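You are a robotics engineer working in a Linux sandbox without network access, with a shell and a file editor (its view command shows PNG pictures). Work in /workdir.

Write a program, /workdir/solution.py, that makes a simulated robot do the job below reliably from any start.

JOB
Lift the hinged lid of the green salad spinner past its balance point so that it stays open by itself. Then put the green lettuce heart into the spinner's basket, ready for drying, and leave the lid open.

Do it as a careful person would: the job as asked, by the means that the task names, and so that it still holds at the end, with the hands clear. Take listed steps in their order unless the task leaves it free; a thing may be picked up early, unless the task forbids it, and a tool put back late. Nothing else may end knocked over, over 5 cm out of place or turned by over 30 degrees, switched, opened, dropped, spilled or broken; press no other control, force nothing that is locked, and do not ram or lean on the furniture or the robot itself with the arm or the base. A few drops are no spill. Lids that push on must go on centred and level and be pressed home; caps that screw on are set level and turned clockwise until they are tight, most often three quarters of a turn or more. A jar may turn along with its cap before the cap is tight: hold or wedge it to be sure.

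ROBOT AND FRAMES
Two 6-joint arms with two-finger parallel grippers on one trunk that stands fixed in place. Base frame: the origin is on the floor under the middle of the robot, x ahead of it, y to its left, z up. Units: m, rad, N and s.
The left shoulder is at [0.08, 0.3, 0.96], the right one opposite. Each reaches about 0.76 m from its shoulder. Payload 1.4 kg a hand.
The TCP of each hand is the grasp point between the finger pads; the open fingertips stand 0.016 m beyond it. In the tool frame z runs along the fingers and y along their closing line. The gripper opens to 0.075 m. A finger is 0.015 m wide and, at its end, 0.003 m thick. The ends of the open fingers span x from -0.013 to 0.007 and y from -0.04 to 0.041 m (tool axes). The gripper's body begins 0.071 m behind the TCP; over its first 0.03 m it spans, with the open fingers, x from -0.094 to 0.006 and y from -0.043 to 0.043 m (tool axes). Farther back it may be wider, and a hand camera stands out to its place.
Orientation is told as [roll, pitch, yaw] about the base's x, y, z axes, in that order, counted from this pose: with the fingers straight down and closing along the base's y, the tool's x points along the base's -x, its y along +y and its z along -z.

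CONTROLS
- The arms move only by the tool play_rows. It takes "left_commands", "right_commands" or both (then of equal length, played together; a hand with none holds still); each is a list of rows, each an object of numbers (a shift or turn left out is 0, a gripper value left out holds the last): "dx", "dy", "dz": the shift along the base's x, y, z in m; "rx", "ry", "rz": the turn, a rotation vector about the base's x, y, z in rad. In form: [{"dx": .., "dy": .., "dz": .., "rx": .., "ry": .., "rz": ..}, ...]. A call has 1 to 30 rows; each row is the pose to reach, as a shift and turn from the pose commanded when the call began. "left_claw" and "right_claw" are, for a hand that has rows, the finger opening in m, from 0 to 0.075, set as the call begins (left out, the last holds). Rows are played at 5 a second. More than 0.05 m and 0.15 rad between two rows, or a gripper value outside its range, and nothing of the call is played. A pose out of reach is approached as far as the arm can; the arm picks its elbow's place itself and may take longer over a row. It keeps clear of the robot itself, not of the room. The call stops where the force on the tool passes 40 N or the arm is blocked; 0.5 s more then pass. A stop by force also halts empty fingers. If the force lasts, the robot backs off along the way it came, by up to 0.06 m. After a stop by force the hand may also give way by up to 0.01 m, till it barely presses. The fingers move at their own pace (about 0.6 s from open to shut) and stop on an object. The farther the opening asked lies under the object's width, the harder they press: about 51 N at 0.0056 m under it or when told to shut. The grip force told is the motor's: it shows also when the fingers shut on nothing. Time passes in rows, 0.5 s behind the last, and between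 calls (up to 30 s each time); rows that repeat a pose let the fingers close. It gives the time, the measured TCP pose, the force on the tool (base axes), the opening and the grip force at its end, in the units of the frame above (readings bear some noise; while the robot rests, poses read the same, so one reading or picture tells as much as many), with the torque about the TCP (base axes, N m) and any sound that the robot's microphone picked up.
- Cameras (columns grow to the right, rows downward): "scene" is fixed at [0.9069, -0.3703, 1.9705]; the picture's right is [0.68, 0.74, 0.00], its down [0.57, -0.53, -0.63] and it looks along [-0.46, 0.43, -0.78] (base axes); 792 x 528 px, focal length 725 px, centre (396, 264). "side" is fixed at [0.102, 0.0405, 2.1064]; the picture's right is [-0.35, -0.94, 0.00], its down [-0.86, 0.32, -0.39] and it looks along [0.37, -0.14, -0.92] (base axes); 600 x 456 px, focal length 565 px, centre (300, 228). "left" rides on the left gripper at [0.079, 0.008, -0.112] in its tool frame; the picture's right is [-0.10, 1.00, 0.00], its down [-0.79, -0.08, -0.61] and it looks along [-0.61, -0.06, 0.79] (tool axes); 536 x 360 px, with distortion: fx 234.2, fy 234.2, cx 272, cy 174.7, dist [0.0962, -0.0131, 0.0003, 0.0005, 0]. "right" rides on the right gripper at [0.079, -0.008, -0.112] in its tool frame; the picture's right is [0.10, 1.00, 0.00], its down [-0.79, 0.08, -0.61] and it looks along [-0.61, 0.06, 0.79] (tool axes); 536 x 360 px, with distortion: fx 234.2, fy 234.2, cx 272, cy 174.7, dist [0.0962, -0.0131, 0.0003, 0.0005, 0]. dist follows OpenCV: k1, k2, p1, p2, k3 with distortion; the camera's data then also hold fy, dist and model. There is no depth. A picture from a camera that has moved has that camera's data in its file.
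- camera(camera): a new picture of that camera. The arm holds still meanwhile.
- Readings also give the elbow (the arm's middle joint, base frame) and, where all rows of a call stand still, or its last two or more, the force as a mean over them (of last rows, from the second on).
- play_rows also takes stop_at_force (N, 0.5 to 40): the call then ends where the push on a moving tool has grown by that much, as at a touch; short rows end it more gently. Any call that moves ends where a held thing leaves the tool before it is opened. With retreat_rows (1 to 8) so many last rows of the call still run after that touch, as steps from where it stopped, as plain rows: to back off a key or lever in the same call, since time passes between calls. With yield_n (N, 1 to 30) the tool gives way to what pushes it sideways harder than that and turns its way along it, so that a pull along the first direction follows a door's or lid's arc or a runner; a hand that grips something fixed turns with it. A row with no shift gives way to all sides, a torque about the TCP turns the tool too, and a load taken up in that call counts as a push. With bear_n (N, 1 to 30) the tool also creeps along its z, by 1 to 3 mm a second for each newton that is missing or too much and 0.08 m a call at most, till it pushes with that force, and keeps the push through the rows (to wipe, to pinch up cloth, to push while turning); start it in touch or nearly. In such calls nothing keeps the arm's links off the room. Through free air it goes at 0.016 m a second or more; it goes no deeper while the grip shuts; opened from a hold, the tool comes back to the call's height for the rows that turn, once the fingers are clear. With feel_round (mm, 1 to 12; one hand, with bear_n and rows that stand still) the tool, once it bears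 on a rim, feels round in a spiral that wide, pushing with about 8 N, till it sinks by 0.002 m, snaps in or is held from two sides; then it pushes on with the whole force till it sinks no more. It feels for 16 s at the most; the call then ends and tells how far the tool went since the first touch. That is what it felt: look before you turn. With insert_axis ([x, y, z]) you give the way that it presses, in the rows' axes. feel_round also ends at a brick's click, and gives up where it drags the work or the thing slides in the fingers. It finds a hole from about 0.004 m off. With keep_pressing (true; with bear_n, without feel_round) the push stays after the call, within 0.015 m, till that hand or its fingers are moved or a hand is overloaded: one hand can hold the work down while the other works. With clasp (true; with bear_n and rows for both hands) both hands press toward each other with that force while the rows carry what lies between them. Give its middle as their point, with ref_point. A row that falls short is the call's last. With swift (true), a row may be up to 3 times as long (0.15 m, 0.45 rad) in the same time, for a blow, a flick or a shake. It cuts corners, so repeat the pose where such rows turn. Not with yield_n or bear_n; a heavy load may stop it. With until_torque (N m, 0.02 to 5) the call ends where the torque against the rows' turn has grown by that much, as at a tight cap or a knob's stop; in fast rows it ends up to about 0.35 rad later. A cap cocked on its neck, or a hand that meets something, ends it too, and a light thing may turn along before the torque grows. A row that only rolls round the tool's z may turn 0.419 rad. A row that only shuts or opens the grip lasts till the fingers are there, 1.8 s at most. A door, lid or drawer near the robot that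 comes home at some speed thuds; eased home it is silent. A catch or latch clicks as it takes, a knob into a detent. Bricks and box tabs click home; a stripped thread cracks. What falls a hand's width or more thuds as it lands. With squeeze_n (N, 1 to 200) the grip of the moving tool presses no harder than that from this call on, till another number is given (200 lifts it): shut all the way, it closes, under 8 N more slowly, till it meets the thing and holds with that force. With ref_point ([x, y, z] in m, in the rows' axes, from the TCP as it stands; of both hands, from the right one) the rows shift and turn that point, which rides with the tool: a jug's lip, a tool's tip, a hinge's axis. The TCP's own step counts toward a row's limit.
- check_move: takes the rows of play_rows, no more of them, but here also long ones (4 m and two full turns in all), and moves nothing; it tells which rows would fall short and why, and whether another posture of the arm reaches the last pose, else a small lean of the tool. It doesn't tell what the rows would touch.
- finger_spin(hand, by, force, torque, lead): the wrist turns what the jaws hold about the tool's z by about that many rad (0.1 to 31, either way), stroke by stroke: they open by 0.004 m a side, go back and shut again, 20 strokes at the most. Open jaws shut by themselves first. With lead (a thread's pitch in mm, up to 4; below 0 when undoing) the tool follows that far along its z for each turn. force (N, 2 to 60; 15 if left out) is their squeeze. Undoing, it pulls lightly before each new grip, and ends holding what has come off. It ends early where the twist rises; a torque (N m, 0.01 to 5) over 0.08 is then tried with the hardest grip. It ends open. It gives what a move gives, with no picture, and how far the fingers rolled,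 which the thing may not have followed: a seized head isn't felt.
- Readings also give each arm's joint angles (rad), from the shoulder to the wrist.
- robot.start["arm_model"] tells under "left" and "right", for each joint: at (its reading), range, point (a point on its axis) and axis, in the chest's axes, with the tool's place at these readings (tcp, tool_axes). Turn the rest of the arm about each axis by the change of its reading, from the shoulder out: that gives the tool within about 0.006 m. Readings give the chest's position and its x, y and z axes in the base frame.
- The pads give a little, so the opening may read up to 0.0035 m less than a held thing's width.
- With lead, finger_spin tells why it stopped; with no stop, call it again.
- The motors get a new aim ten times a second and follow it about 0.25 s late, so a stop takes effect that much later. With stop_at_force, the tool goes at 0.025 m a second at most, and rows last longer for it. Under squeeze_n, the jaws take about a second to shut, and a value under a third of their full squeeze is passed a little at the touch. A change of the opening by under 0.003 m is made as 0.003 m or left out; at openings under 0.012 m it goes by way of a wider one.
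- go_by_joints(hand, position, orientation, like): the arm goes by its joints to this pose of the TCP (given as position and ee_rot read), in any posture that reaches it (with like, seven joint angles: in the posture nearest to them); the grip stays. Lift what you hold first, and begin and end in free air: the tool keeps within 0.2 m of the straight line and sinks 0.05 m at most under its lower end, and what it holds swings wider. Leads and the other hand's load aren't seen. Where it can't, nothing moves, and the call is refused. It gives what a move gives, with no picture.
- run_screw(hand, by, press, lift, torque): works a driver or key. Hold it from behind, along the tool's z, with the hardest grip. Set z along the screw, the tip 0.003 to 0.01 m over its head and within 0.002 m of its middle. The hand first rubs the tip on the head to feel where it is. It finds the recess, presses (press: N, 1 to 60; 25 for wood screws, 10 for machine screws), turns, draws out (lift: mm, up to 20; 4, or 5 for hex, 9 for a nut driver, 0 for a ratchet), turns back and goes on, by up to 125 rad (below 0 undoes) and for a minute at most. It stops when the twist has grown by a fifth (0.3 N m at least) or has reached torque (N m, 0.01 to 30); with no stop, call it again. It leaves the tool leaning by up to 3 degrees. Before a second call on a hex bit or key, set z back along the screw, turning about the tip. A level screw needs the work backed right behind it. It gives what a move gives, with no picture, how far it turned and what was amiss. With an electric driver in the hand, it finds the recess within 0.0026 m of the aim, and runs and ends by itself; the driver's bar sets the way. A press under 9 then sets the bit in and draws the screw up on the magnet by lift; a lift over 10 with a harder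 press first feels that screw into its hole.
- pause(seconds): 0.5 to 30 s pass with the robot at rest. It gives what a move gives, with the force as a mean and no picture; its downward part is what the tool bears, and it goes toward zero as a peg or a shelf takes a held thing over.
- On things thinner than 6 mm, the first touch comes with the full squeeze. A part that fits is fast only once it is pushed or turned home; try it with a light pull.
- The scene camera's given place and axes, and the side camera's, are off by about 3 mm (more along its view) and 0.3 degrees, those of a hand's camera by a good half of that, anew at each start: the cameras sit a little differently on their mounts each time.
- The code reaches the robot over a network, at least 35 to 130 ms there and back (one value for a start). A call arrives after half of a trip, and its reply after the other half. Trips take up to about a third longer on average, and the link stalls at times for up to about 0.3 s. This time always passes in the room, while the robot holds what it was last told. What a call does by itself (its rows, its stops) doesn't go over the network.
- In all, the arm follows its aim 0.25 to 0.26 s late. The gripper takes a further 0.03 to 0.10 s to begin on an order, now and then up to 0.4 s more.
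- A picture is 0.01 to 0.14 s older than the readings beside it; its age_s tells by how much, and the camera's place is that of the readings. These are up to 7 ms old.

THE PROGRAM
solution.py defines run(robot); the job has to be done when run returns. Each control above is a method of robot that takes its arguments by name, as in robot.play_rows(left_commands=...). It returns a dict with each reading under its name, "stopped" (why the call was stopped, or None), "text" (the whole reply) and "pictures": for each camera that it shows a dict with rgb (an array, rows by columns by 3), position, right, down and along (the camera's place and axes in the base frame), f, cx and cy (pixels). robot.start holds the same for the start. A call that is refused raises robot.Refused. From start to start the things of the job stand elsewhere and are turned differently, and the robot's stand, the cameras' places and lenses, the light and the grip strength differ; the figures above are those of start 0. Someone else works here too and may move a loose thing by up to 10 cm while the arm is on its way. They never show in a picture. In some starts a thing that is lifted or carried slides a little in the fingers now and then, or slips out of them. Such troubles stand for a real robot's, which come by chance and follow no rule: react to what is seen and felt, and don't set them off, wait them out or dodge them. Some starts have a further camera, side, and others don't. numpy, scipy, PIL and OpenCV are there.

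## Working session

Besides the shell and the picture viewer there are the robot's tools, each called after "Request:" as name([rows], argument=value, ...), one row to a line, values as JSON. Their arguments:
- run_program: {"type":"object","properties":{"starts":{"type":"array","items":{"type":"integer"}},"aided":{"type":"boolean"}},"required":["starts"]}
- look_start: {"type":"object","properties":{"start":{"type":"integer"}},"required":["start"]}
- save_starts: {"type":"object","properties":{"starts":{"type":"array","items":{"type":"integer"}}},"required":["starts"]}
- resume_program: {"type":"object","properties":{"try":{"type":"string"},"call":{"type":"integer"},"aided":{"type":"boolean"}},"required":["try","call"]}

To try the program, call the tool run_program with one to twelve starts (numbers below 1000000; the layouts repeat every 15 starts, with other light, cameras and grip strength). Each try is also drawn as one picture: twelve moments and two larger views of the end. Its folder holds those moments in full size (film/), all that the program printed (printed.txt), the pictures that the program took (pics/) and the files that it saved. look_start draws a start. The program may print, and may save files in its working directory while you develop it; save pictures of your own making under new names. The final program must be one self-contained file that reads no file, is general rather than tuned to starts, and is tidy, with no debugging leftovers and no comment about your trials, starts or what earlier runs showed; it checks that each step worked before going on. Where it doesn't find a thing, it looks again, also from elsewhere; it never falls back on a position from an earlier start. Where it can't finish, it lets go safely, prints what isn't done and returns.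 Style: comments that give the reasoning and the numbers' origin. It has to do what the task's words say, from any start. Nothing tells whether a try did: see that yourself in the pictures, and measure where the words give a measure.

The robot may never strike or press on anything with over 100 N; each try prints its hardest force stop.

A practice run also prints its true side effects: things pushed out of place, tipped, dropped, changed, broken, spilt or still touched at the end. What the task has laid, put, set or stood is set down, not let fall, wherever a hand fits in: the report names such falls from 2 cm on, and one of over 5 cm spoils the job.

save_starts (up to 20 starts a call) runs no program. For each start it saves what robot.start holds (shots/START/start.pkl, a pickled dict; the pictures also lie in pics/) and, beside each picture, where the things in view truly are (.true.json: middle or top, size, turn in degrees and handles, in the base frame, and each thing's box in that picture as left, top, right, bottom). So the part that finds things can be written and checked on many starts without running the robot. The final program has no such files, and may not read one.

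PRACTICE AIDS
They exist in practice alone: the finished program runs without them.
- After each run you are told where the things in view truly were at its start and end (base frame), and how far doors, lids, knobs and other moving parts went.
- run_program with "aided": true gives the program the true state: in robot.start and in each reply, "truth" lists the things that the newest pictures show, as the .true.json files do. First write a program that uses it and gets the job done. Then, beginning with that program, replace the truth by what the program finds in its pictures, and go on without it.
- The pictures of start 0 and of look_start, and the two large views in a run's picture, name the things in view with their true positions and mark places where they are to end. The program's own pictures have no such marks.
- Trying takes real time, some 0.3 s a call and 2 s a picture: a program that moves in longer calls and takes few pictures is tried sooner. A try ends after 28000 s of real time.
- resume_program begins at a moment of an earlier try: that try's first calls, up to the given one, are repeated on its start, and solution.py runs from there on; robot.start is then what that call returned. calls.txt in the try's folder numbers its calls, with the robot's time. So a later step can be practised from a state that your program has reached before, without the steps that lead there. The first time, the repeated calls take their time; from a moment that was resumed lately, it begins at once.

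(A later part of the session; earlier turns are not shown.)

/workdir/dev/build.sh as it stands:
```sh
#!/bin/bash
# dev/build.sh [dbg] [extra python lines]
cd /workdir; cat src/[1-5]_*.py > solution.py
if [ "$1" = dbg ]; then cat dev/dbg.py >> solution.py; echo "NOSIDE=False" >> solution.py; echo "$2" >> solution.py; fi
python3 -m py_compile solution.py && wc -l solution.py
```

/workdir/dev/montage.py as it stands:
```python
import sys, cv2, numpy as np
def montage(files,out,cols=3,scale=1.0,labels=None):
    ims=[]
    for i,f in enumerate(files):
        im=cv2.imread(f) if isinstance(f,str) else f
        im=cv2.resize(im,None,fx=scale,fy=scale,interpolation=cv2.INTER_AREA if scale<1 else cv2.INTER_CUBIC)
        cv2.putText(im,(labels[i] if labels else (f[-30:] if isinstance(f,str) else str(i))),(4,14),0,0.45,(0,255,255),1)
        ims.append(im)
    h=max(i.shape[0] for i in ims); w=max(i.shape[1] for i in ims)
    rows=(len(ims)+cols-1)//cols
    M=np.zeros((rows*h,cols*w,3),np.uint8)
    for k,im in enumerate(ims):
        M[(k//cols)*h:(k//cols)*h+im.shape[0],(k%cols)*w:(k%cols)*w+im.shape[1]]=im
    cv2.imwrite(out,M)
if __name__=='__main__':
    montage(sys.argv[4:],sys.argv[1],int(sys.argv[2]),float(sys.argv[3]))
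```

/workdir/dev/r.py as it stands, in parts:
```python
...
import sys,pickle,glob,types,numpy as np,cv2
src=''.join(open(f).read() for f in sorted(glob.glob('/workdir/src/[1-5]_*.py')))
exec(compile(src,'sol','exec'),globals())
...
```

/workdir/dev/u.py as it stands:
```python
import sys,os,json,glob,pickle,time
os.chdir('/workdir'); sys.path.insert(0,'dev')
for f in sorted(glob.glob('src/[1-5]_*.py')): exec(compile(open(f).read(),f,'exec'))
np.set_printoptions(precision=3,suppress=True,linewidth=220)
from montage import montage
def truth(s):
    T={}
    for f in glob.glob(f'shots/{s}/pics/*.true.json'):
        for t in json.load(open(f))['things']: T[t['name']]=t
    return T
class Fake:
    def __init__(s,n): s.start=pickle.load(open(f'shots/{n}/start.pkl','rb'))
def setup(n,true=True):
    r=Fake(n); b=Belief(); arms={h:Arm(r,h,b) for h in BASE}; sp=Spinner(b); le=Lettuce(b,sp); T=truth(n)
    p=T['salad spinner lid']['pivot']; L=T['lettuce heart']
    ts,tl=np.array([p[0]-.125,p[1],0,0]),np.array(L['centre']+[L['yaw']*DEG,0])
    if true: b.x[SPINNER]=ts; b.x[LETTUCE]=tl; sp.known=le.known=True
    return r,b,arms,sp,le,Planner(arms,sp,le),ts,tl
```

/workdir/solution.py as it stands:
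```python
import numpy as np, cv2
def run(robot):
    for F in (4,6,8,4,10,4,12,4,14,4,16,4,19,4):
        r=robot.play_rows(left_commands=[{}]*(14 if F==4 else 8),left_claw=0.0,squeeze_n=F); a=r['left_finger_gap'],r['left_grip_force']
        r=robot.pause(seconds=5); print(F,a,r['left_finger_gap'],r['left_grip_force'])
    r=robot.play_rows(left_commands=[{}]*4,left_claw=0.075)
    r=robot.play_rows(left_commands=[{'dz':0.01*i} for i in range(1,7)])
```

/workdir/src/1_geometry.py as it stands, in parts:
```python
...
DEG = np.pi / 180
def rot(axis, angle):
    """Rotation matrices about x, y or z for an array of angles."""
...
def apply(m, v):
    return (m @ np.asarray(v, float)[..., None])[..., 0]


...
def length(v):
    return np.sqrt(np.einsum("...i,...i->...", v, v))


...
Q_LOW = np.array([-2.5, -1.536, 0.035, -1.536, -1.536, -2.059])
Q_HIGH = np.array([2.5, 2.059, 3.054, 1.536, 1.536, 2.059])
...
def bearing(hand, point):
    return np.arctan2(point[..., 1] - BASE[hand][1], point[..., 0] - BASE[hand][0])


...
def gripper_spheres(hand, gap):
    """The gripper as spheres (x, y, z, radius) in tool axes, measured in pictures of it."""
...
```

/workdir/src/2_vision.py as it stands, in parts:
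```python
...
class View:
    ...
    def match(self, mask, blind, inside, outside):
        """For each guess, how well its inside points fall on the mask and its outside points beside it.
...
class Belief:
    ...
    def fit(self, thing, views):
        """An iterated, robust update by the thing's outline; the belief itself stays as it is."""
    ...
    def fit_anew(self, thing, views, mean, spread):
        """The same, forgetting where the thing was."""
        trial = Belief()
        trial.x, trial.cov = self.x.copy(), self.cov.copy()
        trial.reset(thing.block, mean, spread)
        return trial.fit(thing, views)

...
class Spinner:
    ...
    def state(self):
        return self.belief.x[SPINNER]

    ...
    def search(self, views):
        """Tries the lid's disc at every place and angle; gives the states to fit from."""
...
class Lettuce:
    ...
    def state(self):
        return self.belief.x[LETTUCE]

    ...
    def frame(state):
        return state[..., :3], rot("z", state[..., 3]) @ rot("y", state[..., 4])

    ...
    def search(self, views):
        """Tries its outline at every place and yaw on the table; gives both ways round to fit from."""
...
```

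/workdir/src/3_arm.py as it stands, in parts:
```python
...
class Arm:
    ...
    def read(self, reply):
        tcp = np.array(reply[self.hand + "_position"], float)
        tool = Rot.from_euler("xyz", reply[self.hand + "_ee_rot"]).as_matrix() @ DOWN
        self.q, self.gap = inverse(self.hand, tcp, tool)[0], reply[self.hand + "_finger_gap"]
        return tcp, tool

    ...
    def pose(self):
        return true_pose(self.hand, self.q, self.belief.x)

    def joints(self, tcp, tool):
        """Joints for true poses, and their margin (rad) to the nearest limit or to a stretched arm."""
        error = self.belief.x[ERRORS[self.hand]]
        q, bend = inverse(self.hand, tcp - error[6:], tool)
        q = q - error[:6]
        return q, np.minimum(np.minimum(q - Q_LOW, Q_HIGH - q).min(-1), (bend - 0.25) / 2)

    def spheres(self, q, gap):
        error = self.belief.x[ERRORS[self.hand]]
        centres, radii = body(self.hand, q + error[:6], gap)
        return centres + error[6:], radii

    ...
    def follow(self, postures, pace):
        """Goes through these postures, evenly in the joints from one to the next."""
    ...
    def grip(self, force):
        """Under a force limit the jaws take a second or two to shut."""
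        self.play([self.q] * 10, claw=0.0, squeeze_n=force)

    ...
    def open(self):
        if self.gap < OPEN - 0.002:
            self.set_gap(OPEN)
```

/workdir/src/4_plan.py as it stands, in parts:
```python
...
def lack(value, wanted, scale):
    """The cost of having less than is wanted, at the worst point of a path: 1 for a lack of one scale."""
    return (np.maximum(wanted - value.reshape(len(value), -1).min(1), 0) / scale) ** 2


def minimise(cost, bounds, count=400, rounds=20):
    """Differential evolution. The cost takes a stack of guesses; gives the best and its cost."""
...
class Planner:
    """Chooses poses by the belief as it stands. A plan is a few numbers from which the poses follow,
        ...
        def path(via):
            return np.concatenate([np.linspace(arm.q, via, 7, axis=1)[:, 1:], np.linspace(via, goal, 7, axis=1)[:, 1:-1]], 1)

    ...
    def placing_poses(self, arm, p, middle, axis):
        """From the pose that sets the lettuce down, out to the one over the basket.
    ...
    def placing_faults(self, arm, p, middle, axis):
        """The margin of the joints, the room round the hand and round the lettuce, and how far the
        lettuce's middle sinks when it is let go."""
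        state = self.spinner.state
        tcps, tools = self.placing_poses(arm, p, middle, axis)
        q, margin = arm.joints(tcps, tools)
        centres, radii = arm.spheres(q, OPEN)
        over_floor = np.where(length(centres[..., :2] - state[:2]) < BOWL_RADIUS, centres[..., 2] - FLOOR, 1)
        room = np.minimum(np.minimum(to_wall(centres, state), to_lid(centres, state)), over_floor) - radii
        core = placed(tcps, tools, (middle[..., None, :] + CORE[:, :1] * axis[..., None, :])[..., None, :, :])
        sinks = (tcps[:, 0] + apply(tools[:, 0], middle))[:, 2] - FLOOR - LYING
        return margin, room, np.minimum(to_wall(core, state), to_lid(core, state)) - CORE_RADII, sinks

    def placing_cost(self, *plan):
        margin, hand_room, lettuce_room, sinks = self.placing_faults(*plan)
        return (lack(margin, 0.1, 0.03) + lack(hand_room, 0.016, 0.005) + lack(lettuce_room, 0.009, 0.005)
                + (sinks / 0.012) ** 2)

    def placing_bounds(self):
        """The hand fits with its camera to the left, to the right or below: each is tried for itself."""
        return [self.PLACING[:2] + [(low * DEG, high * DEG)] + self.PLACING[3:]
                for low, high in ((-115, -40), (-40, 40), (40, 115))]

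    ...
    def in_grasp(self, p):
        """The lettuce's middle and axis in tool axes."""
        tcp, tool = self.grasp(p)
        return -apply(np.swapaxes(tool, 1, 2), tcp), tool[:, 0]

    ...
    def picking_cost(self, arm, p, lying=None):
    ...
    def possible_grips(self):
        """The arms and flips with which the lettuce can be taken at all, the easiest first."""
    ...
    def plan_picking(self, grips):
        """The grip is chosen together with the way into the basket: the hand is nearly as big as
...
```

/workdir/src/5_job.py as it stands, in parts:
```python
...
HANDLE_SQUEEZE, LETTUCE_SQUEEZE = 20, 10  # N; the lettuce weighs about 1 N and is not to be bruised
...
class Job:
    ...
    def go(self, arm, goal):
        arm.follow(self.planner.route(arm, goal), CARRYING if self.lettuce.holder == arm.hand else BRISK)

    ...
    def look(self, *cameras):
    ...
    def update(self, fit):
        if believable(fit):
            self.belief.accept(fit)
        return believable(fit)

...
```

Request:
resume_program(try="009_start0", call=79)

```text
start 0: the program ran to its end; ended at 239 s after 30 calls; force stops 0; side effects: none; picture: runs/011_start0/film.png
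truly, at the start (base frame, m): salad spinner lid middle [0.545, 0.05, 1.072], turned to -0.0 degrees (shut 0.0, open 100.0); lettuce heart middle [0.53, 0.252, 0.931], turned -172.0 degrees; felt waxing pad middle [0.374, 0.42, 0.925], turned 97.0 degrees; market tray middle [0.5, -0.45, 0.93], turned 90.0 degrees; spinner basket middle [0.55, 0.05, 0.986], turned to 0.0 degrees (shut 0.0, open 360.0); salad spinner middle [0.55, 0.035, 0.983], turned -90.0 degrees; comfrey packet middle [0.58, 0.57, 0.909], turned 86.0 degrees; salad spinner crank middle [0.55, -0.145, 0.977], turned to 0.0 degrees (shut 0.0, open 360.0)
truly, at the end (base frame, m): salad spinner lid middle [0.692, 0.045, 1.2], turned to 98.0 degrees (shut 0.0, open 100.0); lettuce heart middle [0.48, 0.413, 0.931], turned -77.0 degrees; spinner basket top [0.548, 0.05, 0.954], turned -92.0 degrees; felt waxing pad middle [0.374, 0.42, 0.925], turned 97.0 degrees; comfrey packet middle [0.58, 0.57, 0.909], turned 86.0 degrees; soap press lever middle [0.801, 0.45, 1.113], turned to -0.0 degrees (shut 0.0, open 53.0); market tray middle [0.5, -0.45, 0.93], turned 90.0 degrees; rough soap blank middle [0.81, 0.27, 0.915], turned 85.0 degrees; spinner basket middle [0.548, 0.05, 0.986], turned to -0.0 degrees (shut 0.0, open 360.0); salad spinner middle [0.547, 0.035, 0.983], turned -92.0 degrees; salad spinner crank middle [0.541, -0.145, 0.977], turned to -0.0 degrees (shut 0.0, open 360.0); rough soap blank middle [0.88, 0.27, 0.915], turned 97.0 degrees
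truly, parts that move: salad spinner lid turns from 0 (shut) to 100 (open) degrees: -0 at the start, -0 to 98 on the way, 98 at the end; spinner basket turns from 0 (shut) to 360 (open) degrees: 0 at the start, 0 to 0 on the way, 0 at the end; salad spinner crank turns from 0 (shut) to 360 (open) degrees: 0 at the start, 0 to 0 on the way, -0 at the end; soap press lever turns from 0 (shut) to 53 (open) degrees: -0 at the start, -0 to -0 on the way, -0 at the end; spinner basket turns from 0 (shut) to 360 (open) degrees: -0 at the start, -0 to -0 on the way, -0 at the end
4 (0.0583, 4.4) 0.0583 3.7
6 (0.0583, 3.9) 0.0583 3.5
8 (0.0565, 8.4) 0.0565 8.3
4 (0.0568, 6.8) 0.0568 7.1
10 (0.0568, 6.7) 0.0568 7.1
4 (0.0568, 7.3) 0.0568 7.1
12 (0.0565, 8.5) 0.0565 8.7
4 (0.0568, 6.9) 0.0568 7.2
14 (0.056, 10.9) 0.056 10.9
4 (0.0571, 7.0) 0.0571 6.9
16 (0.0557, 13.2) 0.0557 12.7
4 (0.0568, 7.8) 0.0568 6.7
19 (0.0522, 15.0) 0.0522 15.8
4 (0.0539, 6.7) 0.0539 6.8
```

```bash
cd /workdir; cat > dev/d3.py <<'EOF'
from u import *
s0=float(sys.argv[1])
Planner.PICKING[0]=(s0-0.001,s0)
_pc=Planner.picking_cost
Planner.picking_cost=lambda s,arm,p,lying=None:_pc(s,arm,p,lying)-lack(-p[:,:1],0.027,0.01)
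for n in range(15):
    r,b,arms,sp,le,pl,ts,tl=setup(n); b.x[3]=98*DEG
    g=pl.possible_grips(); p=pl.plan_picking(g); v=p.values[None]; m,a=pl.in_grasp(v); f=pl.placing_faults(p.arm,v[:,5:],m,a)
    print(n,p.arm.hand[0],'cost %.1f pick %.1f'%(p.cost,pl.picking_cost(p.arm,v)[0]),'pitch/roll/flip',(v[0,[1,2,4]]/DEG).round(),'place',(v[0,5:8]/DEG).round(),'margin %.2f room %.0f let %.0f sink %.0f'%(f[0].min(),f[1].min()*1e3,f[2].min()*1e3,f[3][0]*1e3),flush=True)
EOF
(python3 dev/d3.py -0.005 > /tmp/a & python3 dev/d3.py -0.015 > /tmp/b; wait); cat /tmp/a; echo; cat /tmp/b
```

```text
0 l cost 6.7 pick 1.3 pitch/roll/flip [ 48.   5. 180.] place [31.  2. 84.] margin 0.10 room 8 let 5 sink 17
1 l cost 7.0 pick 0.6 pitch/roll/flip [ 44.   1. 180.] place [  35.  -19. -109.] margin 0.10 room 6 let 5 sink 16
2 l cost 8.2 pick 1.9 pitch/roll/flip [ 48.   7. 180.] place [ 41.  14. -73.] margin 0.17 room 7 let 3 sink 17
3 l cost 4.6 pick 0.7 pitch/roll/flip [44.  8.  0.] place [36.  4. 89.] margin 0.10 room 10 let 7 sink 19
4 l cost 4.8 pick 1.8 pitch/roll/flip [50.  8.  0.] place [ 37.  -7. -83.] margin 0.10 room 12 let 7 sink 18
5 l cost 3.7 pick 0.2 pitch/roll/flip [41.  6.  0.] place [ 38.  12. -68.] margin 0.10 room 11 let 5 sink 16
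6 r cost 3.1 pick 0.3 pitch/roll/flip [39. -7.  0.] place [34.  3. 85.] margin 0.11 room 11 let 7 sink 15
7 l cost 4.8 pick 0.8 pitch/roll/flip [46.  1.  0.] place [ 38.   5. -67.] margin 0.13 room 12 let 5 sink 20
8 l cost 3.6 pick 0.4 pitch/roll/flip [43.  3.  0.] place [ 37.  -4. -81.] margin 0.10 room 11 let 6 sink 17
9 l cost 4.4 pick 0.3 pitch/roll/flip [38. -8.  0.] place [ 39.  12. -66.] margin 0.09 room 11 let 5 sink 18
10 l cost 8.8 pick 1.6 pitch/roll/flip [ 50.   1. 180.] place [ 44.  17. -76.] margin 0.09 room 6 let 3 sink 17
11 r cost 2.2 pick 0.0 pitch/roll/flip [40. -1.  0.] place [ 27.  -8. -91.] margin 0.10 room 13 let 9 sink 17
12 l cost 14.5 pick 3.3 pitch/roll/flip [ 53.  -9. 180.] place [ 50.  14. -82.] margin 0.09 room 2 let 4 sink 19
13 l cost 3.4 pick 0.6 pitch/roll/flip [44. -0.  0.] place [ 38.   5. -72.] margin 0.10 room 12 let 7 sink 17
14 l cost 3.7 pick 1.6 pitch/roll/flip [42. 12.  0.] place [ 32.  -3. -78.] margin 0.10 room 13 let 8 sink 16

0 l cost 8.0 pick 2.1 pitch/roll/flip [ 49.   1. 180.] place [ 33.  -3. -83.] margin 0.10 room 8 let 5 sink 19
1 l cost 9.8 pick 1.5 pitch/roll/flip [ 48.   1. 180.] place [ 40.  13. -73.] margin 0.10 room 6 let 2 sink 21
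2 l cost 12.0 pick 1.5 pitch/roll/flip [ 47.   8. 180.] place [ 35.  13. 112.] margin 0.10 room 5 let 1 sink 20
3 l cost 1.9 pick 0.1 pitch/roll/flip [40. -3.  0.] place [ 36.  -8. -88.] margin 0.10 room 13 let 7 sink 13
4 l cost 2.7 pick 1.1 pitch/roll/flip [46.  9.  0.] place [ 36.  -9. -78.] margin 0.11 room 13 let 9 sink 13
5 l cost 1.9 pick 0.2 pitch/roll/flip [41. -2.  0.] place [ 36.   3. -68.] margin 0.10 room 13 let 7 sink 13
6 r cost 2.4 pick 0.3 pitch/roll/flip [38. -8.  0.] place [33.  0. 52.] margin 0.11 room 11 let 8 sink 13
7 l cost 2.0 pick 0.3 pitch/roll/flip [42.  6.  0.] place [ 37.   4. -66.] margin 0.10 room 13 let 7 sink 13
8 l cost 1.8 pick 0.1 pitch/roll/flip [40. -1.  0.] place [ 36.   5. -66.] margin 0.10 room 13 let 7 sink 12
9 l cost 1.9 pick 0.2 pitch/roll/flip [41.  2.  0.] place [ 36.  -3. -74.] margin 0.10 room 13 let 6 sink 12
10 l cost 14.0 pick 3.2 pitch/roll/flip [ 51.   7. 180.] place [ 44.  12. -84.] margin 0.10 room 4 let 4 sink 25
11 r cost 1.2 pick 0.0 pitch/roll/flip [34.  3.  0.] place [ 26.  -7. -85.] margin 0.11 room 15 let 9 sink 13
12 l cost 22.5 pick 5.0 pitch/roll/flip [ 54. -12. 180.] place [ 53.   9. -80.] margin 0.11 room 2 let 2 sink 34
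13 l cost 1.7 pick 0.1 pitch/roll/flip [40. -1.  0.] place [ 36.  -0. -74.] margin 0.11 room 13 let 7 sink 13
14 l cost 3.1 pick 1.7 pitch/roll/flip [43. 12.  0.] place [ 30.   7. -38.] margin 0.10 room 12 let 7 sink 11
```

```bash
cd /workdir; python3 - <<'EOF'
def sub(f,a,b,n=1):
    s=open(f).read(); assert s.count(a)>=1,(f,a); open(f,'w').write(s.replace(a,b,n))
P='src/4_plan.py'
sub(P,'''        over_floor = np.where(length(centres[..., :2] - state[:2]) < BOWL_RADIUS, centres[..., 2] - FLOOR, 1)
''','''        # A fingertip that meets the floor does no harm, so the floor counts as 0.012 m lower.
        over_floor = np.where(length(centres[..., :2] - state[:2]) < BOWL_RADIUS, centres[..., 2] - FLOOR + 0.012, 1)
''')
EOF
(python3 dev/d3.py -0.003 > /tmp/a & python3 dev/d3.py -0.01 > /tmp/b; wait); cat /tmp/a; echo; cat /tmp/b
```

```text
0 l cost 5.5 pick 0.3 pitch/roll/flip [ 42.   5. 180.] place [ 34.  -3. -74.] margin 0.10 room 11 let 6 sink 23
1 l cost 6.7 pick 1.5 pitch/roll/flip [ 49.   1. 180.] place [ 39.  12. -70.] margin 0.11 room 9 let 5 sink 20
2 l cost 7.6 pick 2.8 pitch/roll/flip [ 51.   7. 180.] place [ 37.   4. -78.] margin 0.12 room 10 let 4 sink 17
3 l cost 5.1 pick 0.7 pitch/roll/flip [45.  4.  0.] place [ 37.   6. -66.] margin 0.10 room 11 let 4 sink 18
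4 l cost 4.6 pick 1.6 pitch/roll/flip [49.  9.  0.] place [ 37.  -0. -77.] margin 0.10 room 12 let 7 sink 18
5 l cost 4.8 pick 0.2 pitch/roll/flip [41.  4.  0.] place [37.  2. 89.] margin 0.10 room 9 let 7 sink 19
6 r cost 4.2 pick 0.4 pitch/roll/flip [42. -7.  0.] place [35.  3. 83.] margin 0.10 room 10 let 5 sink 16
7 l cost 4.7 pick 1.2 pitch/roll/flip [48.  5.  0.] place [ 37.   0. -75.] margin 0.10 room 12 let 6 sink 19
8 l cost 4.2 pick 0.8 pitch/roll/flip [46. -1.  0.] place [ 38.   5. -72.] margin 0.11 room 11 let 6 sink 18
9 l cost 5.0 pick 0.2 pitch/roll/flip [40. -6.  0.] place [ 37.  -9. -85.] margin 0.10 room 10 let 5 sink 20
10 l cost 9.3 pick 1.6 pitch/roll/flip [ 49.   1. 180.] place [ 46.  18. -73.] margin 0.10 room 7 let 4 sink 23
11 r cost 2.0 pick 0.0 pitch/roll/flip [42.  0.  0.] place [27. 11. 90.] margin 0.11 room 14 let 8 sink 16
12 l cost 16.9 pick 2.7 pitch/roll/flip [ 52. -10. 180.] place [ 50.  18. 110.] margin 0.10 room 5 let 3 sink 33
13 l cost 5.7 pick 1.3 pitch/roll/flip [48.  8.  0.] place [36.  4. 85.] margin 0.11 room 10 let 6 sink 19
14 l cost 4.2 pick 1.6 pitch/roll/flip [43. 12.  0.] place [ 32.  -7. -85.] margin 0.14 room 12 let 7 sink 16

0 l cost 6.8 pick 1.0 pitch/roll/flip [ 47.  -2. 180.] place [ 34.  -2. -76.] margin 0.10 room 10 let 6 sink 23
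1 l cost 7.8 pick 1.7 pitch/roll/flip [ 49.   2. 180.] place [ 39.  13. -74.] margin 0.10 room 7 let 4 sink 17
2 l cost 9.7 pick 2.4 pitch/roll/flip [ 50.   9. 180.] place [ 39.   8. -74.] margin 0.10 room 8 let 2 sink 20
3 l cost 2.6 pick 0.2 pitch/roll/flip [41.  1.  0.] place [ 36.  -3. -78.] margin 0.10 room 12 let 6 sink 14
4 l cost 4.5 pick 1.3 pitch/roll/flip [48.  8.  0.] place [36.  2. 68.] margin 0.10 room 12 let 7 sink 18
5 l cost 3.2 pick 0.3 pitch/roll/flip [42. -0.  0.] place [ 36.  -2. -70.] margin 0.10 room 12 let 6 sink 16
6 r cost 3.4 pick 0.4 pitch/roll/flip [41. -8.  0.] place [33. -4. 54.] margin 0.10 room 13 let 6 sink 18
7 l cost 2.5 pick 0.3 pitch/roll/flip [42.  6.  0.] place [ 36.   2. -72.] margin 0.10 room 13 let 6 sink 14
8 l cost 3.4 pick 0.1 pitch/roll/flip [40.  5.  0.] place [ 38.  -2. -75.] margin 0.11 room 13 let 7 sink 20
9 l cost 3.4 pick 0.4 pitch/roll/flip [43. -2.  0.] place [ 39.   2. -72.] margin 0.15 room 12 let 6 sink 17
10 l cost 11.0 pick 2.8 pitch/roll/flip [ 52.  -8. 180.] place [ 45.  25. -78.] margin 0.09 room 7 let 0 sink 18
11 r cost 1.8 pick 0.0 pitch/roll/flip [47.  1.  0.] place [27. -9. 37.] margin 0.10 room 15 let 8 sink 16
12 l cost 16.6 pick 3.5 pitch/roll/flip [ 53. -11. 180.] place [ 47.  12. 112.] margin 0.09 room 0 let 7 sink 21
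13 l cost 4.2 pick 0.8 pitch/roll/flip [45.  7.  0.] place [36. -5. 70.] margin 0.10 room 11 let 5 sink 16
14 l cost 3.8 pick 1.8 pitch/roll/flip [43. 12.  0.] place [ 32.   5. -60.] margin 0.10 room 14 let 8 sink 16
```

```bash
cd /workdir; cat > dev/d4.py <<'EOF'
from u import *
r,b,arms,sp,le,pl,ts,tl=setup(5); b.x[3]=98*DEG; arm=arms['left']; state=sp.state
for s in (-0.005,-0.012):
  for pitch in (0,15,30,45,60):
    m,a=pl.in_grasp(np.array([[s,pitch*DEG,0,0,0]])); m,a=m[0],a[0]
    res=[minimise(lambda p: pl.placing_cost(arm,p,m,a),bd,600,60) for bd in pl.placing_bounds()]
    v,c=min(res,key=lambda r:r[1]); f=pl.placing_faults(arm,v[None],m,a); tcps,tools=pl.placing_poses(arm,v[None],m,a)
    room=f[1][0]; idx=np.argwhere(room<room.min()+0.002); G=gripper_spheres('left',OPEN); q=arm.joints(tcps,tools)[0]; cen=arm.spheres(q,OPEN)[0][0]
    print(s,pitch,[round(r[1],1) for r in res],'ang',(v[:3]/DEG).round(),(v[3:7]*1e3).round(),'room %.0f let %.0f sink %.0f'%(room.min()*1e3,f[2].min()*1e3,f[3][0]*1e3),'axis z %.2f'%apply(tools[0,0],a)[2],[(int(k),(G[i,:3]*1e3).round().astype(int).tolist() if i<len(G) else int(i),int(cen[k,i,2]*1e3)) for k,i in idx[:4]])
EOF
python3 dev/d4.py
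```

```text
-0.005 0 [np.float64(7.2), np.float64(7.5), np.float64(8.2)] ang [ 36.  -4. -51.] [ 6. 13. 15. 15.] room 7 let 5 sink 22 axis z 0.40 [(0, [60, 8, -116], 1079), (0, [83, 8, -117], 1071), (2, [-4, -50, -56], 1043)]
-0.005 15 [np.float64(7.6), np.float64(7.8), np.float64(8.3)] ang [ 36.  -4. -50.] [ 6. 11. 22. 15.] room 7 let 4 sink 21 axis z 0.19 [(0, [60, 8, -116], 1079), (0, [83, 8, -117], 1070), (2, [-4, -50, -56], 1044)]
-0.005 30 [np.float64(5.8), np.float64(7.3), np.float64(5.5)] ang [38. -4. 87.] [ 19. -40.   1.  15.] room 7 let 4 sink 14 axis z -0.41 [(0, [83, 8, -117], 1091), (2, [-84, 50, -56], 1025)]
-0.005 45 [np.float64(2.7), np.float64(5.4), np.float64(3.7)] ang [ 37.  -0. -78.] [40. 12.  1. 15.] room 12 let 7 sink 17 axis z -0.48 [(0, [5, 39, 14], 1016), (0, [83, 8, -117], 1093), (2, [-84, -50, -56], 1042)]
-0.005 60 [np.float64(2.9), np.float64(3.7), np.float64(3.4)] ang [ 37.  -0. -57.] [25. 25.  1. 15.] room 13 let 7 sink 19 axis z -0.53 [(0, [60, 8, -116], 1085), (0, [83, 8, -117], 1078), (2, [-4, -50, -56], 1040), (2, [-8, -36, -72], 1061)]
-0.012 0 [np.float64(5.8), np.float64(6.9), np.float64(7.2)] ang [ 35.  -3. -57.] [11. 11. 15. 15.] room 8 let 5 sink 19 axis z 0.34 [(0, [-84, -50, -56], 1053), (0, [60, 8, -116], 1080), (0, [83, 8, -117], 1073), (1, [-84, -50, -56], 1059)]
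-0.012 15 [np.float64(5.3), np.float64(6.5), np.float64(6.3)] ang [ 35.  -3. -57.] [13. 10. 19. 15.] room 8 let 5 sink 18 axis z 0.12 [(0, [-84, -50, -56], 1055), (0, [60, 8, -116], 1080), (0, [83, 8, -117], 1073), (1, [-84, -50, -56], 1061)]
-0.012 30 [np.float64(2.9), np.float64(5.0), np.float64(3.4)] ang [ 36.  -8. -93.] [ 40. -10.   2.  15.] room 10 let 5 sink 11 axis z -0.33 [(0, [5, 39, 14], 1013), (0, [83, 8, -117], 1093), (2, [-84, -50, -56], 1033), (3, [-84, -50, -56], 1053)]
-0.012 45 [np.float64(1.9), np.float64(3.6), np.float64(2.6)] ang [ 37.  -0. -74.] [38. 13.  1. 15.] room 14 let 8 sink 15 axis z -0.45 [(0, [5, 39, 14], 1017), (0, [83, 8, -117], 1091), (2, [-84, -50, -56], 1047)]
-0.012 60 [np.float64(2.3), np.float64(2.4), np.float64(3.0)] ang [ 38.  -1. -56.] [32. 22.  1. 15.] room 14 let 9 sink 18 axis z -0.51 [(0, [5, 39, 14], 1016), (0, [60, 8, -116], 1084), (2, [-4, -50, -56], 1042), (2, [-8, -36, -72], 1063)]
```

```bash
cd /workdir; cat > dev/ed.py <<'EOF'
def sub(f,a,b):
    f={'G':'src/1_geometry.py','V':'src/2_vision.py','A':'src/3_arm.py','P':'src/4_plan.py','J':'src/5_job.py'}.get(f,f)
    s=open('/workdir/'+f).read(); assert s.count(a)==1,(f,s.count(a),a[:60]); open('/workdir/'+f,'w').write(s.replace(a,b))
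EOF
python3 - <<'EOF'
import sys; sys.path.insert(0,'dev')
from ed import sub
sub('P','PICKING = [(-0.035, 0.0),','PICKING = [(-0.016, 0.0),')
sub('P','''                # At -0.027 it is 0.06 m wide and leaves each finger 0.007 m; at its middle only 0.003.
                + lack(-p[:, :1], 0.027, 0.01) + (p[:, 2] / (20 * DEG)) ** 2)''','''                + ((p[:, 0] - GRIP_AT) / 0.006) ** 2 + (p[:, 2] / (20 * DEG)) ** 2)''')
sub('P','''
Plan = namedtuple''','''# The lettuce is gripped a little towards its stem. At its middle it leaves each finger only 0.004 m;
# much farther out, its weight swings it round in so light a grip.
GRIP_AT = -0.012

Plan = namedtuple''')
sub('P',"good = np.array([[-0.027, 28 * DEG, 0, 0, 0]])","good = np.array([[GRIP_AT, 40 * DEG, 0, 0, 0]])")
sub('P',"second = [(-0.03, -0.022), (18 * DEG, 40 * DEG)]","second = [(GRIP_AT, GRIP_AT), (36 * DEG, 50 * DEG)]")
sub('P',"        by the stem half, with the camera on the stem's side, which lets the leafy end go ahead into\n        the basket.","        from a slant, with the camera on the stem's side, which lets the leafy end go ahead into\n        the basket.")
sub('A','''        """Moves straight by this much. Where the wrist is at its limit, the tool leans instead."""
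        tcp, tool = self.pose()
        postures = self.joints(tcp + np.linspace(0, 1, 5)[1:, None] * by, tool)[0]
        self.follow(np.clip(postures, Q_LOW + 0.03, Q_HIGH - 0.03), pace)
''','''        """Moves straight by this much."""
        tcp, tool = self.pose()
        self.follow([self.leaning(tcp + share * by, tool) for share in (0.25, 0.5, 0.75, 1)], pace)
''')
sub('A','''    def spheres(self, q, gap):''','''    def leaning(self, tcp, tool):
        """Joints that reach this point with the tool leaning outward no more than the wrist needs."""
        turn, leans = rot("z", bearing(self.hand, tcp)), np.arange(0, 60, 2) * DEG
        q, margin = self.joints(tcp, turn @ rot("y", -leans) @ turn.T @ tool)
        return np.clip(q[np.argmax(np.minimum(margin, 0.05) - 0.05 * leans)], Q_LOW, Q_HIGH)

    def spheres(self, q, gap):''')
sub('J',"self.go(arm, np.clip(arm.joints(tcps[0] + (0, 0, 0.06), tools[0])[0], Q_LOW + 0.03, Q_HIGH - 0.03))","self.go(arm, arm.leaning(tcps[0] + (0, 0, 0.06), tools[0]))")
sub('V','''    def corners(self, x, view):
        if self.holder is None:''','''    def swung(self, angle):
        """The state of the held lettuce after a swing between the jaws."""
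        (middle, axes), tcp = self.frame(self.state), self.gripped_at[0]
        return np.r_[tcp + axes @ rot("y", angle) @ axes.T @ (middle - tcp), self.state[3], self.state[4] + angle]

    def corners(self, x, view):
        if self.holder is None:''')
sub('J','''        for slid in (1, 4):
            spread = slid * np.array([0.003, 0.003, 0.003, 4 * DEG, 6 * DEG])
            if self.update(self.belief.fit_anew(self.lettuce, views, self.lettuce.state, spread)):
                break
''','''        spread = np.array([0.003, 0.003, 0.003, 4 * DEG, 6 * DEG])
        if not self.update(self.belief.fit_anew(self.lettuce, views, self.lettuce.state, spread)):
            views = views + self.look(*self.fixed)
            self.update_by_best([self.belief.fit_anew(self.lettuce, views, self.lettuce.swung(angle), 2 * spread)
                                 for angle in np.arange(-30, 91, 30) * DEG])
''')
sub('J','''        fits = [self.belief.fit_anew(thing, views, *start) for start in thing.search(views)]
        fits = sorted(fits, key=lambda fit: -fit.support.sum())
        return any(self.update(fit) for fit in fits)
''','''        return self.update_by_best([self.belief.fit_anew(thing, views, *start) for start in thing.search(views)])
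''')
sub('J','''    def check(self, thing, views):''','''    def update_by_best(self, fits):
        return any(self.update(fit) for fit in sorted(fits, key=lambda fit: -fit.support.sum()))

    def check(self, thing, views):''')
sub('J',"HANDLE_SQUEEZE, LETTUCE_SQUEEZE = 20, 10  # N; the lettuce weighs about 1 N and is not to be bruised","HANDLE_SQUEEZE, LETTUCE_SQUEEZE = 20, 11  # N; the lettuce keeps a dent from about 14 N on")
sub('J',"if plan.cost < 5 or not turns_left:","if plan.cost < 6 or not turns_left:")
sub('J',"# A cost of 5 stands for about 0.008 m of room and a drop of 0.018 m.","# A cost of 6 stands for about 0.009 m of room and a drop of 0.02 m.")
sub('J',"if turn.cost > plan.cost - 2:","if turn.cost > plan.cost - 1:")
EOF
dev/build.sh dbg "ATTEMPTS=5"
```

```text
1514 solution.py
```

Request:
run_program(starts=[0,1,4,6,11,12])

```text
start 0: the program ran to its end; ended at 116 s after 72 calls; force stops 0; side effects: none; picture: runs/012_start0/film.png
truly, at the start (base frame, m): salad spinner lid middle [0.545, 0.05, 1.072], turned to -0.0 degrees (shut 0.0, open 100.0); lettuce heart middle [0.53, 0.252, 0.931], turned -172.0 degrees; felt waxing pad middle [0.374, 0.42, 0.925], turned 97.0 degrees; market tray middle [0.5, -0.45, 0.93], turned 90.0 degrees; spinner basket middle [0.55, 0.05, 0.986], turned to 0.0 degrees (shut 0.0, open 360.0); salad spinner middle [0.55, 0.035, 0.983], turned -90.0 degrees; comfrey packet middle [0.58, 0.57, 0.909], turned 86.0 degrees; salad spinner crank middle [0.55, -0.145, 0.977], turned to 0.0 degrees (shut 0.0, open 360.0)
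truly, at the end (base frame, m): salad spinner lid middle [0.692, 0.045, 1.199], turned to 98.6 degrees (shut 0.0, open 100.0); lettuce heart middle [0.576, 0.048, 0.985], turned 86.0 degrees; spinner basket top [0.547, 0.051, 0.954], turned -93.0 degrees; felt waxing pad middle [0.374, 0.42, 0.925], turned 97.0 degrees; market tray middle [0.5, -0.45, 0.93], turned 90.0 degrees; salad spinner crank middle [0.54, -0.144, 0.977], turned to -0.3 degrees (shut 0.0, open 360.0)
truly, parts that move: salad spinner lid turns from 0 (shut) to 100 (open) degrees: -0 at the start, -0 to 98.6 on the way, 98.6 at the end; spinner basket turns from 0 (shut) to 360 (open) degrees: 0 at the start, 0 to 0 on the way, 0 at the end; salad spinner crank turns from 0 (shut) to 360 (open) degrees: 0 at the start, -0.3 to 0 on the way, -0.3 at the end; bottle capper lever turns from 0 (shut) to 53 (open) degrees: -0 at the start, -0 to -0 on the way, -0 at the end; spinner basket turns from 0 (shut) to 360 (open) degrees: 0 at the start, 0 to 0 on the way, 0 at the end; spinner basket turns from 0 (shut) to 360 (open) degrees: 0 at the start, 0 to 0 on the way, 0 at the end; spinner basket turns from 0 (shut) to 360 (open) degrees: 0 at the start, 0 to 0 on the way, 0 at the end; spinner basket turns from 0 (shut) to 360 (open) degrees: -0 at the start, -1.2 to -0 on the way, -1.2 at the end
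The lid stands open.
The lettuce lies in the basket.

start 1: the program ran to its end; ended at 157 s after 91 calls; force stops 0; side effects: none; picture: runs/012_start1/film.png
truly, at the start (base frame, m): salad spinner lid middle [0.545, 0.0, 1.072], turned to -0.0 degrees (shut 0.0, open 100.0); lettuce heart middle [0.614, 0.231, 0.931], turned -159.0 degrees; market tray middle [0.5, -0.5, 0.93], turned 90.0 degrees; felt waxing pad middle [0.576, 0.37, 0.925], turned 97.0 degrees; comfrey packet middle [0.58, 0.52, 0.909], turned 86.0 degrees; spinner basket middle [0.55, 0.0, 0.986], turned to 0.0 degrees (shut 0.0, open 360.0); salad spinner middle [0.55, -0.015, 0.983], turned -90.0 degrees; salad spinner crank middle [0.55, -0.195, 0.977], turned to 0.0 degrees (shut 0.0, open 360.0)
truly, at the end (base frame, m): salad spinner lid middle [0.69, -0.001, 1.2], turned to 97.5 degrees (shut 0.0, open 100.0); lettuce heart middle [0.579, 0.006, 0.985], turned -81.0 degrees; spinner basket top [0.547, 0.001, 0.954], turned -91.0 degrees; market tray middle [0.5, -0.5, 0.93], turned 90.0 degrees; felt waxing pad middle [0.576, 0.37, 0.925], turned 97.0 degrees; salad spinner crank middle [0.544, -0.193, 0.977], turned to -0.1 degrees (shut 0.0, open 360.0); comfrey packet middle [0.58, 0.52, 0.909], turned 86.0 degrees
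truly, parts that move: salad spinner lid turns from 0 (shut) to 100 (open) degrees: -0 at the start, -0 to 97.5 on the way, 97.5 at the end; spinner basket turns from 0 (shut) to 360 (open) degrees: 0 at the start, 0 to 0 on the way, 0 at the end; salad spinner crank turns from 0 (shut) to 360 (open) degrees: 0 at the start, -0.1 to 0 on the way, -0.1 at the end; bottle capper lever turns from 0 (shut) to 53 (open) degrees: -0 at the start, -0 to -0 on the way, -0 at the end; spinner basket turns from 0 (shut) to 360 (open) degrees: 0 at the start, -0.3 to 0 on the way, -0.3 at the end; soap press lever turns from 0 (shut) to 53 (open) degrees: -0 at the start, -0 to -0 on the way, -0 at the end
The lid stands open.
The lettuce lies in the basket.

start 4: the program ran to its end; ended at 121 s after 81 calls; force stops 0; side effects: none; picture: runs/012_start4/film.png
truly, at the start (base frame, m): salad spinner lid middle [0.545, 0.0, 1.072], turned to -0.0 degrees (shut 0.0, open 100.0); lettuce heart middle [0.694, 0.227, 0.931], turned -44.0 degrees; felt waxing pad middle [0.545, 0.37, 0.925], turned 97.0 degrees; market tray middle [0.5, -0.5, 0.93], turned 90.0 degrees; comfrey packet middle [0.58, 0.52, 0.909], turned 86.0 degrees; spinner basket middle [0.55, 0.0, 0.986], turned to 0.0 degrees (shut 0.0, open 360.0); salad spinner middle [0.55, -0.015, 0.983], turned -90.0 degrees; salad spinner crank middle [0.55, -0.195, 0.977], turned to 0.0 degrees (shut 0.0, open 360.0)
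truly, at the end (base frame, m): salad spinner lid middle [0.691, -0.004, 1.2], turned to 97.1 degrees (shut 0.0, open 100.0); lettuce heart middle [0.57, 0.02, 0.985], turned -42.0 degrees; spinner basket top [0.549, 0.001, 0.954], turned -92.0 degrees; market tray middle [0.5, -0.5, 0.93], turned 90.0 degrees; felt waxing pad middle [0.545, 0.37, 0.925], turned 97.0 degrees; salad spinner crank middle [0.542, -0.194, 0.977], turned to -0.1 degrees (shut 0.0, open 360.0); comfrey packet middle [0.58, 0.52, 0.909], turned 86.0 degrees
truly, parts that move: salad spinner lid turns from 0 (shut) to 100 (open) degrees: -0 at the start, -0 to 97.1 on the way, 97.1 at the end; spinner basket turns from 0 (shut) to 360 (open) degrees: 0 at the start, 0 to 0 on the way, 0 at the end; salad spinner crank turns from 0 (shut) to 360 (open) degrees: 0 at the start, -0.1 to 0 on the way, -0.1 at the end; bottle capper lever turns from 0 (shut) to 53 (open) degrees: -0 at the start, -0 to -0 on the way, -0 at the end; soap press lever turns from 0 (shut) to 53 (open) degrees: -0 at the start, -0 to -0 on the way, -0 at the end; spinner basket turns from 0 (shut) to 360 (open) degrees: 0 at the start, 0 to 0 on the way, 0 at the end; spinner basket turns from 0 (shut) to 360 (open) degrees: 0 at the start, -0.3 to 0 on the way, -0.2 at the end
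The lid stands open.
The lettuce lies in the basket.

start 6: the program ran to its end; ended at 137 s after 80 calls; force stops 0; side effects: none; picture: runs/012_start6/film.png
truly, at the start (base frame, m): salad spinner lid middle [0.595, -0.15, 1.072], turned to -0.0 degrees (shut 0.0, open 100.0); lettuce heart middle [0.524, 0.094, 0.931], turned 71.0 degrees; felt waxing pad middle [0.414, 0.22, 0.925], turned 97.0 degrees; salad spinner crank middle [0.6, -0.345, 0.977], turned to 0.0 degrees (shut 0.0, open 360.0); salad spinner middle [0.6, -0.165, 0.983], turned -90.0 degrees; comfrey packet middle [0.63, 0.37, 0.909], turned 86.0 degrees; spinner basket middle [0.6, -0.15, 0.986], turned to 0.0 degrees (shut 0.0, open 360.0); market tray middle [0.55, -0.65, 0.93], turned 90.0 degrees
truly, at the end (base frame, m): salad spinner lid middle [0.744, -0.157, 1.199], turned to 99.9 degrees (shut 0.0, open 100.0); lettuce heart middle [0.632, -0.151, 0.985], turned 88.0 degrees; felt waxing pad middle [0.414, 0.22, 0.925], turned 97.0 degrees; salad spinner crank middle [0.587, -0.345, 0.977], turned to 0.3 degrees (shut 0.0, open 360.0); comfrey packet middle [0.63, 0.37, 0.909], turned 86.0 degrees
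truly, parts that move: salad spinner lid turns from 0 (shut) to 100 (open) degrees: -0 at the start, -0 to 99.9 on the way, 99.9 at the end; salad spinner crank turns from 0 (shut) to 360 (open) degrees: 0 at the start, 0 to 0.3 on the way, 0.3 at the end; spinner basket turns from 0 (shut) to 360 (open) degrees: 0 at the start, 0 to 0 on the way, -0 at the end; bottle capper lever turns from 0 (shut) to 53 (open) degrees: -0 at the start, -0 to -0 on the way, -0 at the end; spinner basket turns from 0 (shut) to 360 (open) degrees: -0 at the start, -0 to 1.1 on the way, 1.1 at the end; soap press lever turns from 0 (shut) to 53 (open) degrees: -0 at the start, -0 to -0 on the way, -0 at the end
The lid stands open.
The lettuce lies in the basket.

start 11: the program ran to its end; ended at 135 s after 86 calls; force stops 0; side effects: none; picture: runs/012_start11/film.png
truly, at the start (base frame, m): salad spinner lid middle [0.545, -0.1, 1.072], turned to -0.0 degrees (shut 0.0, open 100.0); lettuce heart middle [0.423, 0.144, 0.931], turned 28.0 degrees; felt waxing pad middle [0.46, 0.315, 0.925], turned 97.0 degrees; market tray middle [0.5, -0.6, 0.93], turned 90.0 degrees; comfrey packet middle [0.58, 0.42, 0.909], turned 86.0 degrees; salad spinner crank middle [0.55, -0.295, 0.977], turned to 0.0 degrees (shut 0.0, open 360.0)
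truly, at the end (base frame, m): salad spinner lid middle [0.69, -0.103, 1.2], turned to 96.7 degrees (shut 0.0, open 100.0); lettuce heart middle [0.577, -0.107, 0.985], turned 74.0 degrees; spinner basket top [0.55, -0.099, 0.954], turned -92.0 degrees; felt waxing pad middle [0.46, 0.315, 0.925], turned 97.0 degrees; salad spinner crank middle [0.543, -0.293, 0.977], turned to 0.0 degrees (shut 0.0, open 360.0); comfrey packet middle [0.58, 0.42, 0.909], turned 86.0 degrees; market tray middle [0.5, -0.6, 0.93], turned 90.0 degrees
truly, parts that move: salad spinner lid turns from 0 (shut) to 100 (open) degrees: -0 at the start, -0 to 96.7 on the way, 96.7 at the end; salad spinner crank turns from 0 (shut) to 360 (open) degrees: 0 at the start, 0 to 0 on the way, 0 at the end; spinner basket turns from 0 (shut) to 360 (open) degrees: 0 at the start, 0 to 0 on the way, 0 at the end; bottle capper lever turns from 0 (shut) to 53 (open) degrees: -0 at the start, -0 to -0 on the way, -0 at the end; soap press lever turns from 0 (shut) to 53 (open) degrees: -0 at the start, -0 to -0 on the way, -0 at the end; spinner basket turns from 0 (shut) to 360 (open) degrees: 0 at the start, 0 to 0 on the way, 0 at the end; spinner basket turns from 0 (shut) to 360 (open) degrees: 0 at the start, 0 to 0 on the way, 0 at the end; spinner basket turns from 0 (shut) to 360 (open) degrees: -0 at the start, -0 to 0.1 on the way, 0.1 at the end
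The lid stands open.
The lettuce lies in the basket.

start 12: the program ran to its end; ended at 181 s after 111 calls; force stops 0; side effects: none; picture: runs/012_start12/film.png
truly, at the start (base frame, m): salad spinner lid middle [0.545, -0.1, 1.072], turned to -0.0 degrees (shut 0.0, open 100.0); lettuce heart middle [0.677, 0.113, 0.931], turned 124.0 degrees; felt waxing pad middle [0.499, 0.27, 0.925], turned 97.0 degrees; market tray middle [0.5, -0.6, 0.93], turned 90.0 degrees; comfrey packet middle [0.58, 0.42, 0.909], turned 86.0 degrees; salad spinner crank middle [0.55, -0.295, 0.977], turned to 0.0 degrees (shut 0.0, open 360.0); spinner basket middle [0.55, -0.1, 0.986], turned to 0.0 degrees (shut 0.0, open 360.0)
truly, at the end (base frame, m): salad spinner lid middle [0.692, -0.104, 1.2], turned to 98.4 degrees (shut 0.0, open 100.0); lettuce heart middle [0.582, -0.1, 0.985], turned 87.0 degrees; felt waxing pad middle [0.499, 0.27, 0.925], turned 97.0 degrees; salad spinner crank middle [0.54, -0.293, 0.977], turned to 0.3 degrees (shut 0.0, open 360.0); comfrey packet middle [0.58, 0.42, 0.909], turned 86.0 degrees; market tray middle [0.5, -0.6, 0.93], turned 90.0 degrees
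truly, parts that move: salad spinner lid turns from 0 (shut) to 100 (open) degrees: -0 at the start, -0 to 98.4 on the way, 98.4 at the end; salad spinner crank turns from 0 (shut) to 360 (open) degrees: 0 at the start, 0 to 0.3 on the way, 0.3 at the end; spinner basket turns from 0 (shut) to 360 (open) degrees: 0 at the start, 0 to 0 on the way, -0 at the end; bottle capper lever turns from 0 (shut) to 53 (open) degrees: -0 at the start, -0 to -0 on the way, -0 at the end; soap press lever turns from 0 (shut) to 53 (open) degrees: -0 at the start, -0 to -0 on the way, -0 at the end; spinner basket turns from 0 (shut) to 360 (open) degrees: -0 at the start, -0 to -0 on the way, -0 at the end; spinner basket turns from 0 (shut) to 360 (open) degrees: 0 at the start, 0 to 1.1 on the way, 1.1 at the end
The lid stands open.
The lettuce lies in the basket.
```

```bash
cd /workdir; cp solution.py dev/sol_012.py; cat > dev/sum.py <<'EOF'
import sys,glob,re,numpy as np
for d in sorted(sum((glob.glob('/workdir/runs/%s*'%a) for a in sys.argv[1:]),[])):
    try: L=open(d+'/log.txt').read().split('\n')
    except: continue
    out=[]; step=''; low=[]; big=[]; gaps=[]
    for l in L:
        if l and not l.startswith(' '): step=l.split()[0]
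        if '!!' in l or 'Error' in l or 'Traceback' in l: out.append(l.strip()[:110])
        m=re.match(r'  fit (\d+) (\w\w\w).*sup \[([^\]]*)\] sur (\d+)',l)
        if m:
            s=np.array(m[3].split(),float)
            if (s.max()<0.55 and step!='locate_lettuce') or int(m[4])>10: low.append('%s:%s %s %.2f/%s'%(m[1],m[2],step[:9],s.max(),m[4]))
        m=re.match(r'   plan_(picking|turning) (\w)\w+ cost (\S+)',l)
        if m: out.append('%s %s %s'%(m[1][:4],m[2],m[3]))
        m=re.match(r'      held (\[.*?\]) (\[.*?\]) margin \S+ (.*)',l)
        if m and step=='lay_in_basket': out.append('held%s %.0f %s'%(re.sub(r'[ .]+',' ',m[1]),np.degrees(np.arcsin(np.clip(float(m[2][1:-1].split()[2]),-1,1))),m[3].replace('room','r').replace('let','l').replace('sink','s')))
        m=re.match(r'    play (\w) (\d+) t (\S+) at .* err \[([^\]]*)\] \S+ gap (\S+)',l)
        if m:
            e=np.linalg.norm(np.array(m[4].split(),float))
            if e>14 and step not in('push_lid_over',): big.append('%s@%s %.0f'%(step[:9],m[3],e))
            if step in('pick','lay_in_basket','lay_on_table') and float(m[5])<.074 and (not gaps or gaps[-1]!=m[5]): gaps.append(m[5])
        if 'share' in l: out.append(l.strip())
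    print('==',d.split('/')[-1],'; '.join(out)); print('   low',low,'big',big,'gaps',' '.join(gaps))
EOF
python3 dev/sum.py 012
```

```text
== 012_start0 pick l 5.9; held[ 5 1 -0 ] -46 r 10 l 5 s 15; held[7 1 2 ] -41 r 8 l 4 s 13; held[7 1 0 ] -41 r 7 l 3 s 15; share left 0.88
   low ['17:let pick 0.53/1', '19:let lay_in_ba 0.51/1', '23:sal lay_in_ba 0.41/3'] big ['pick@80.7 16'] gaps 0.0635 0.0615
== 012_start1 pick l 8.3; turn l 2.9; pick l 2.5; held[-11 0 12 ] 40 r 13 l 8 s 13; held[-11 1 12 ] 40 r 13 l 7 s 13; held[-10 1 13 ] 38 r 13 l 7 s 12; share left 0.91
   low ['7:sal reach_und 0.30/0', '9:sal reach_und 0.35/0'] big ['pick@85.9 19'] gaps 0.065 0.063 0.0622
== 012_start11 pick r 1.1; held[-20 2 4 ] 29 r 15 l 9 s 10; held[-22 0 15 ] 42 r 15 l 13 s 13; held[-22 1 14 ] 40 r 15 l 9 s 11; share right 0.90
   low ['7:sal reach_und 0.32/0', '9:sal reach_und 0.32/0', '22:let lay_in_ba 0.41/3', '23:let lay_in_ba 0.14/3', '27:let lay_in_ba 0.12/1', '29:let lay_in_ba 0.47/1', '30:sal lay_in_ba 0.52/2'] big ['pick@99.6 18', 'lay_in_ba@108.8 14', 'lay_in_ba@113.4 19'] gaps 0.0622 0.0603 0.0601 0.0599 0.0595
== 012_start12 pick l 19.4; turn l 10.7; pick r 1.5; held[-13 0 10 ] 32 r 14 l 8 s 10; held[-13 -1 10 ] 32 r 14 l 8 s 11; held[-13 -1 10 ] 32 r 14 l 8 s 11; share right 0.93
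   low ['18:let pick 0.38/0', '20:let lay_on_ta 0.42/1', '24:let lay_on_ta 0.13/1', '25:let lay_on_ta 0.11/1', '36:let lay_in_ba 0.11/0', '37:let lay_in_ba 0.13/0', '38:let lay_in_ba 0.13/0', '39:let lay_in_ba 0.13/0', '40:let lay_in_ba 0.13/0', '41:let lay_in_ba 0.12/1'] big ['let_go_of@46.4 19', 'pick@91.8 18', 'pick@93.0 16', 'lay_on_ta@96.3 22'] gaps 0.0616 0.0605
== 012_start4 pick l 3.7; held[-4 3 12 ] 39 r 12 l 5 s 17; held[-3 3 13 ] 39 r 11 l 6 s 17; held[-4 0 6 ] 43 r 12 l 7 s 19; share left 1.01
   low ['19:let lay_in_ba 0.39/1', '23:let lay_in_ba 0.33/2', '24:let lay_in_ba 0.08/1', '27:let lay_in_ba 0.38/1', '28:let lay_in_ba 0.38/1', '30:let lay_in_ba 0.47/2', '31:let lay_in_ba 0.50/2', '32:let lay_in_ba 0.35/4'] big ['pick@89.3 20', 'lay_in_ba@102.0 16'] gaps 0.0632
== 012_start6 pick r 2.0; held[-13 1 6 ] 36 r 14 l 8 s 12; held[-12 1 8 ] 40 r 14 l 9 s 13; held[-7 2 15 ] 82 r 16 l 10 s 28; share right 0.94
   low ['7:sal reach_und 0.27/5', '8:sal reach_und 0.82/15', '9:sal reach_und 0.34/0', '23:let lay_in_ba 0.44/0', '24:let lay_in_ba 0.44/5', '25:let lay_in_ba 0.49/0', '26:let lay_in_ba 0.46/1', '27:let lay_in_ba 0.46/4', '28:let lay_in_ba 0.26/0'] big ['raise_lid@33.7 24', 'pick@94.5 15', 'pick@102.9 20', 'lay_in_ba@118.7 15'] gaps 0.0632 0.0619
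```

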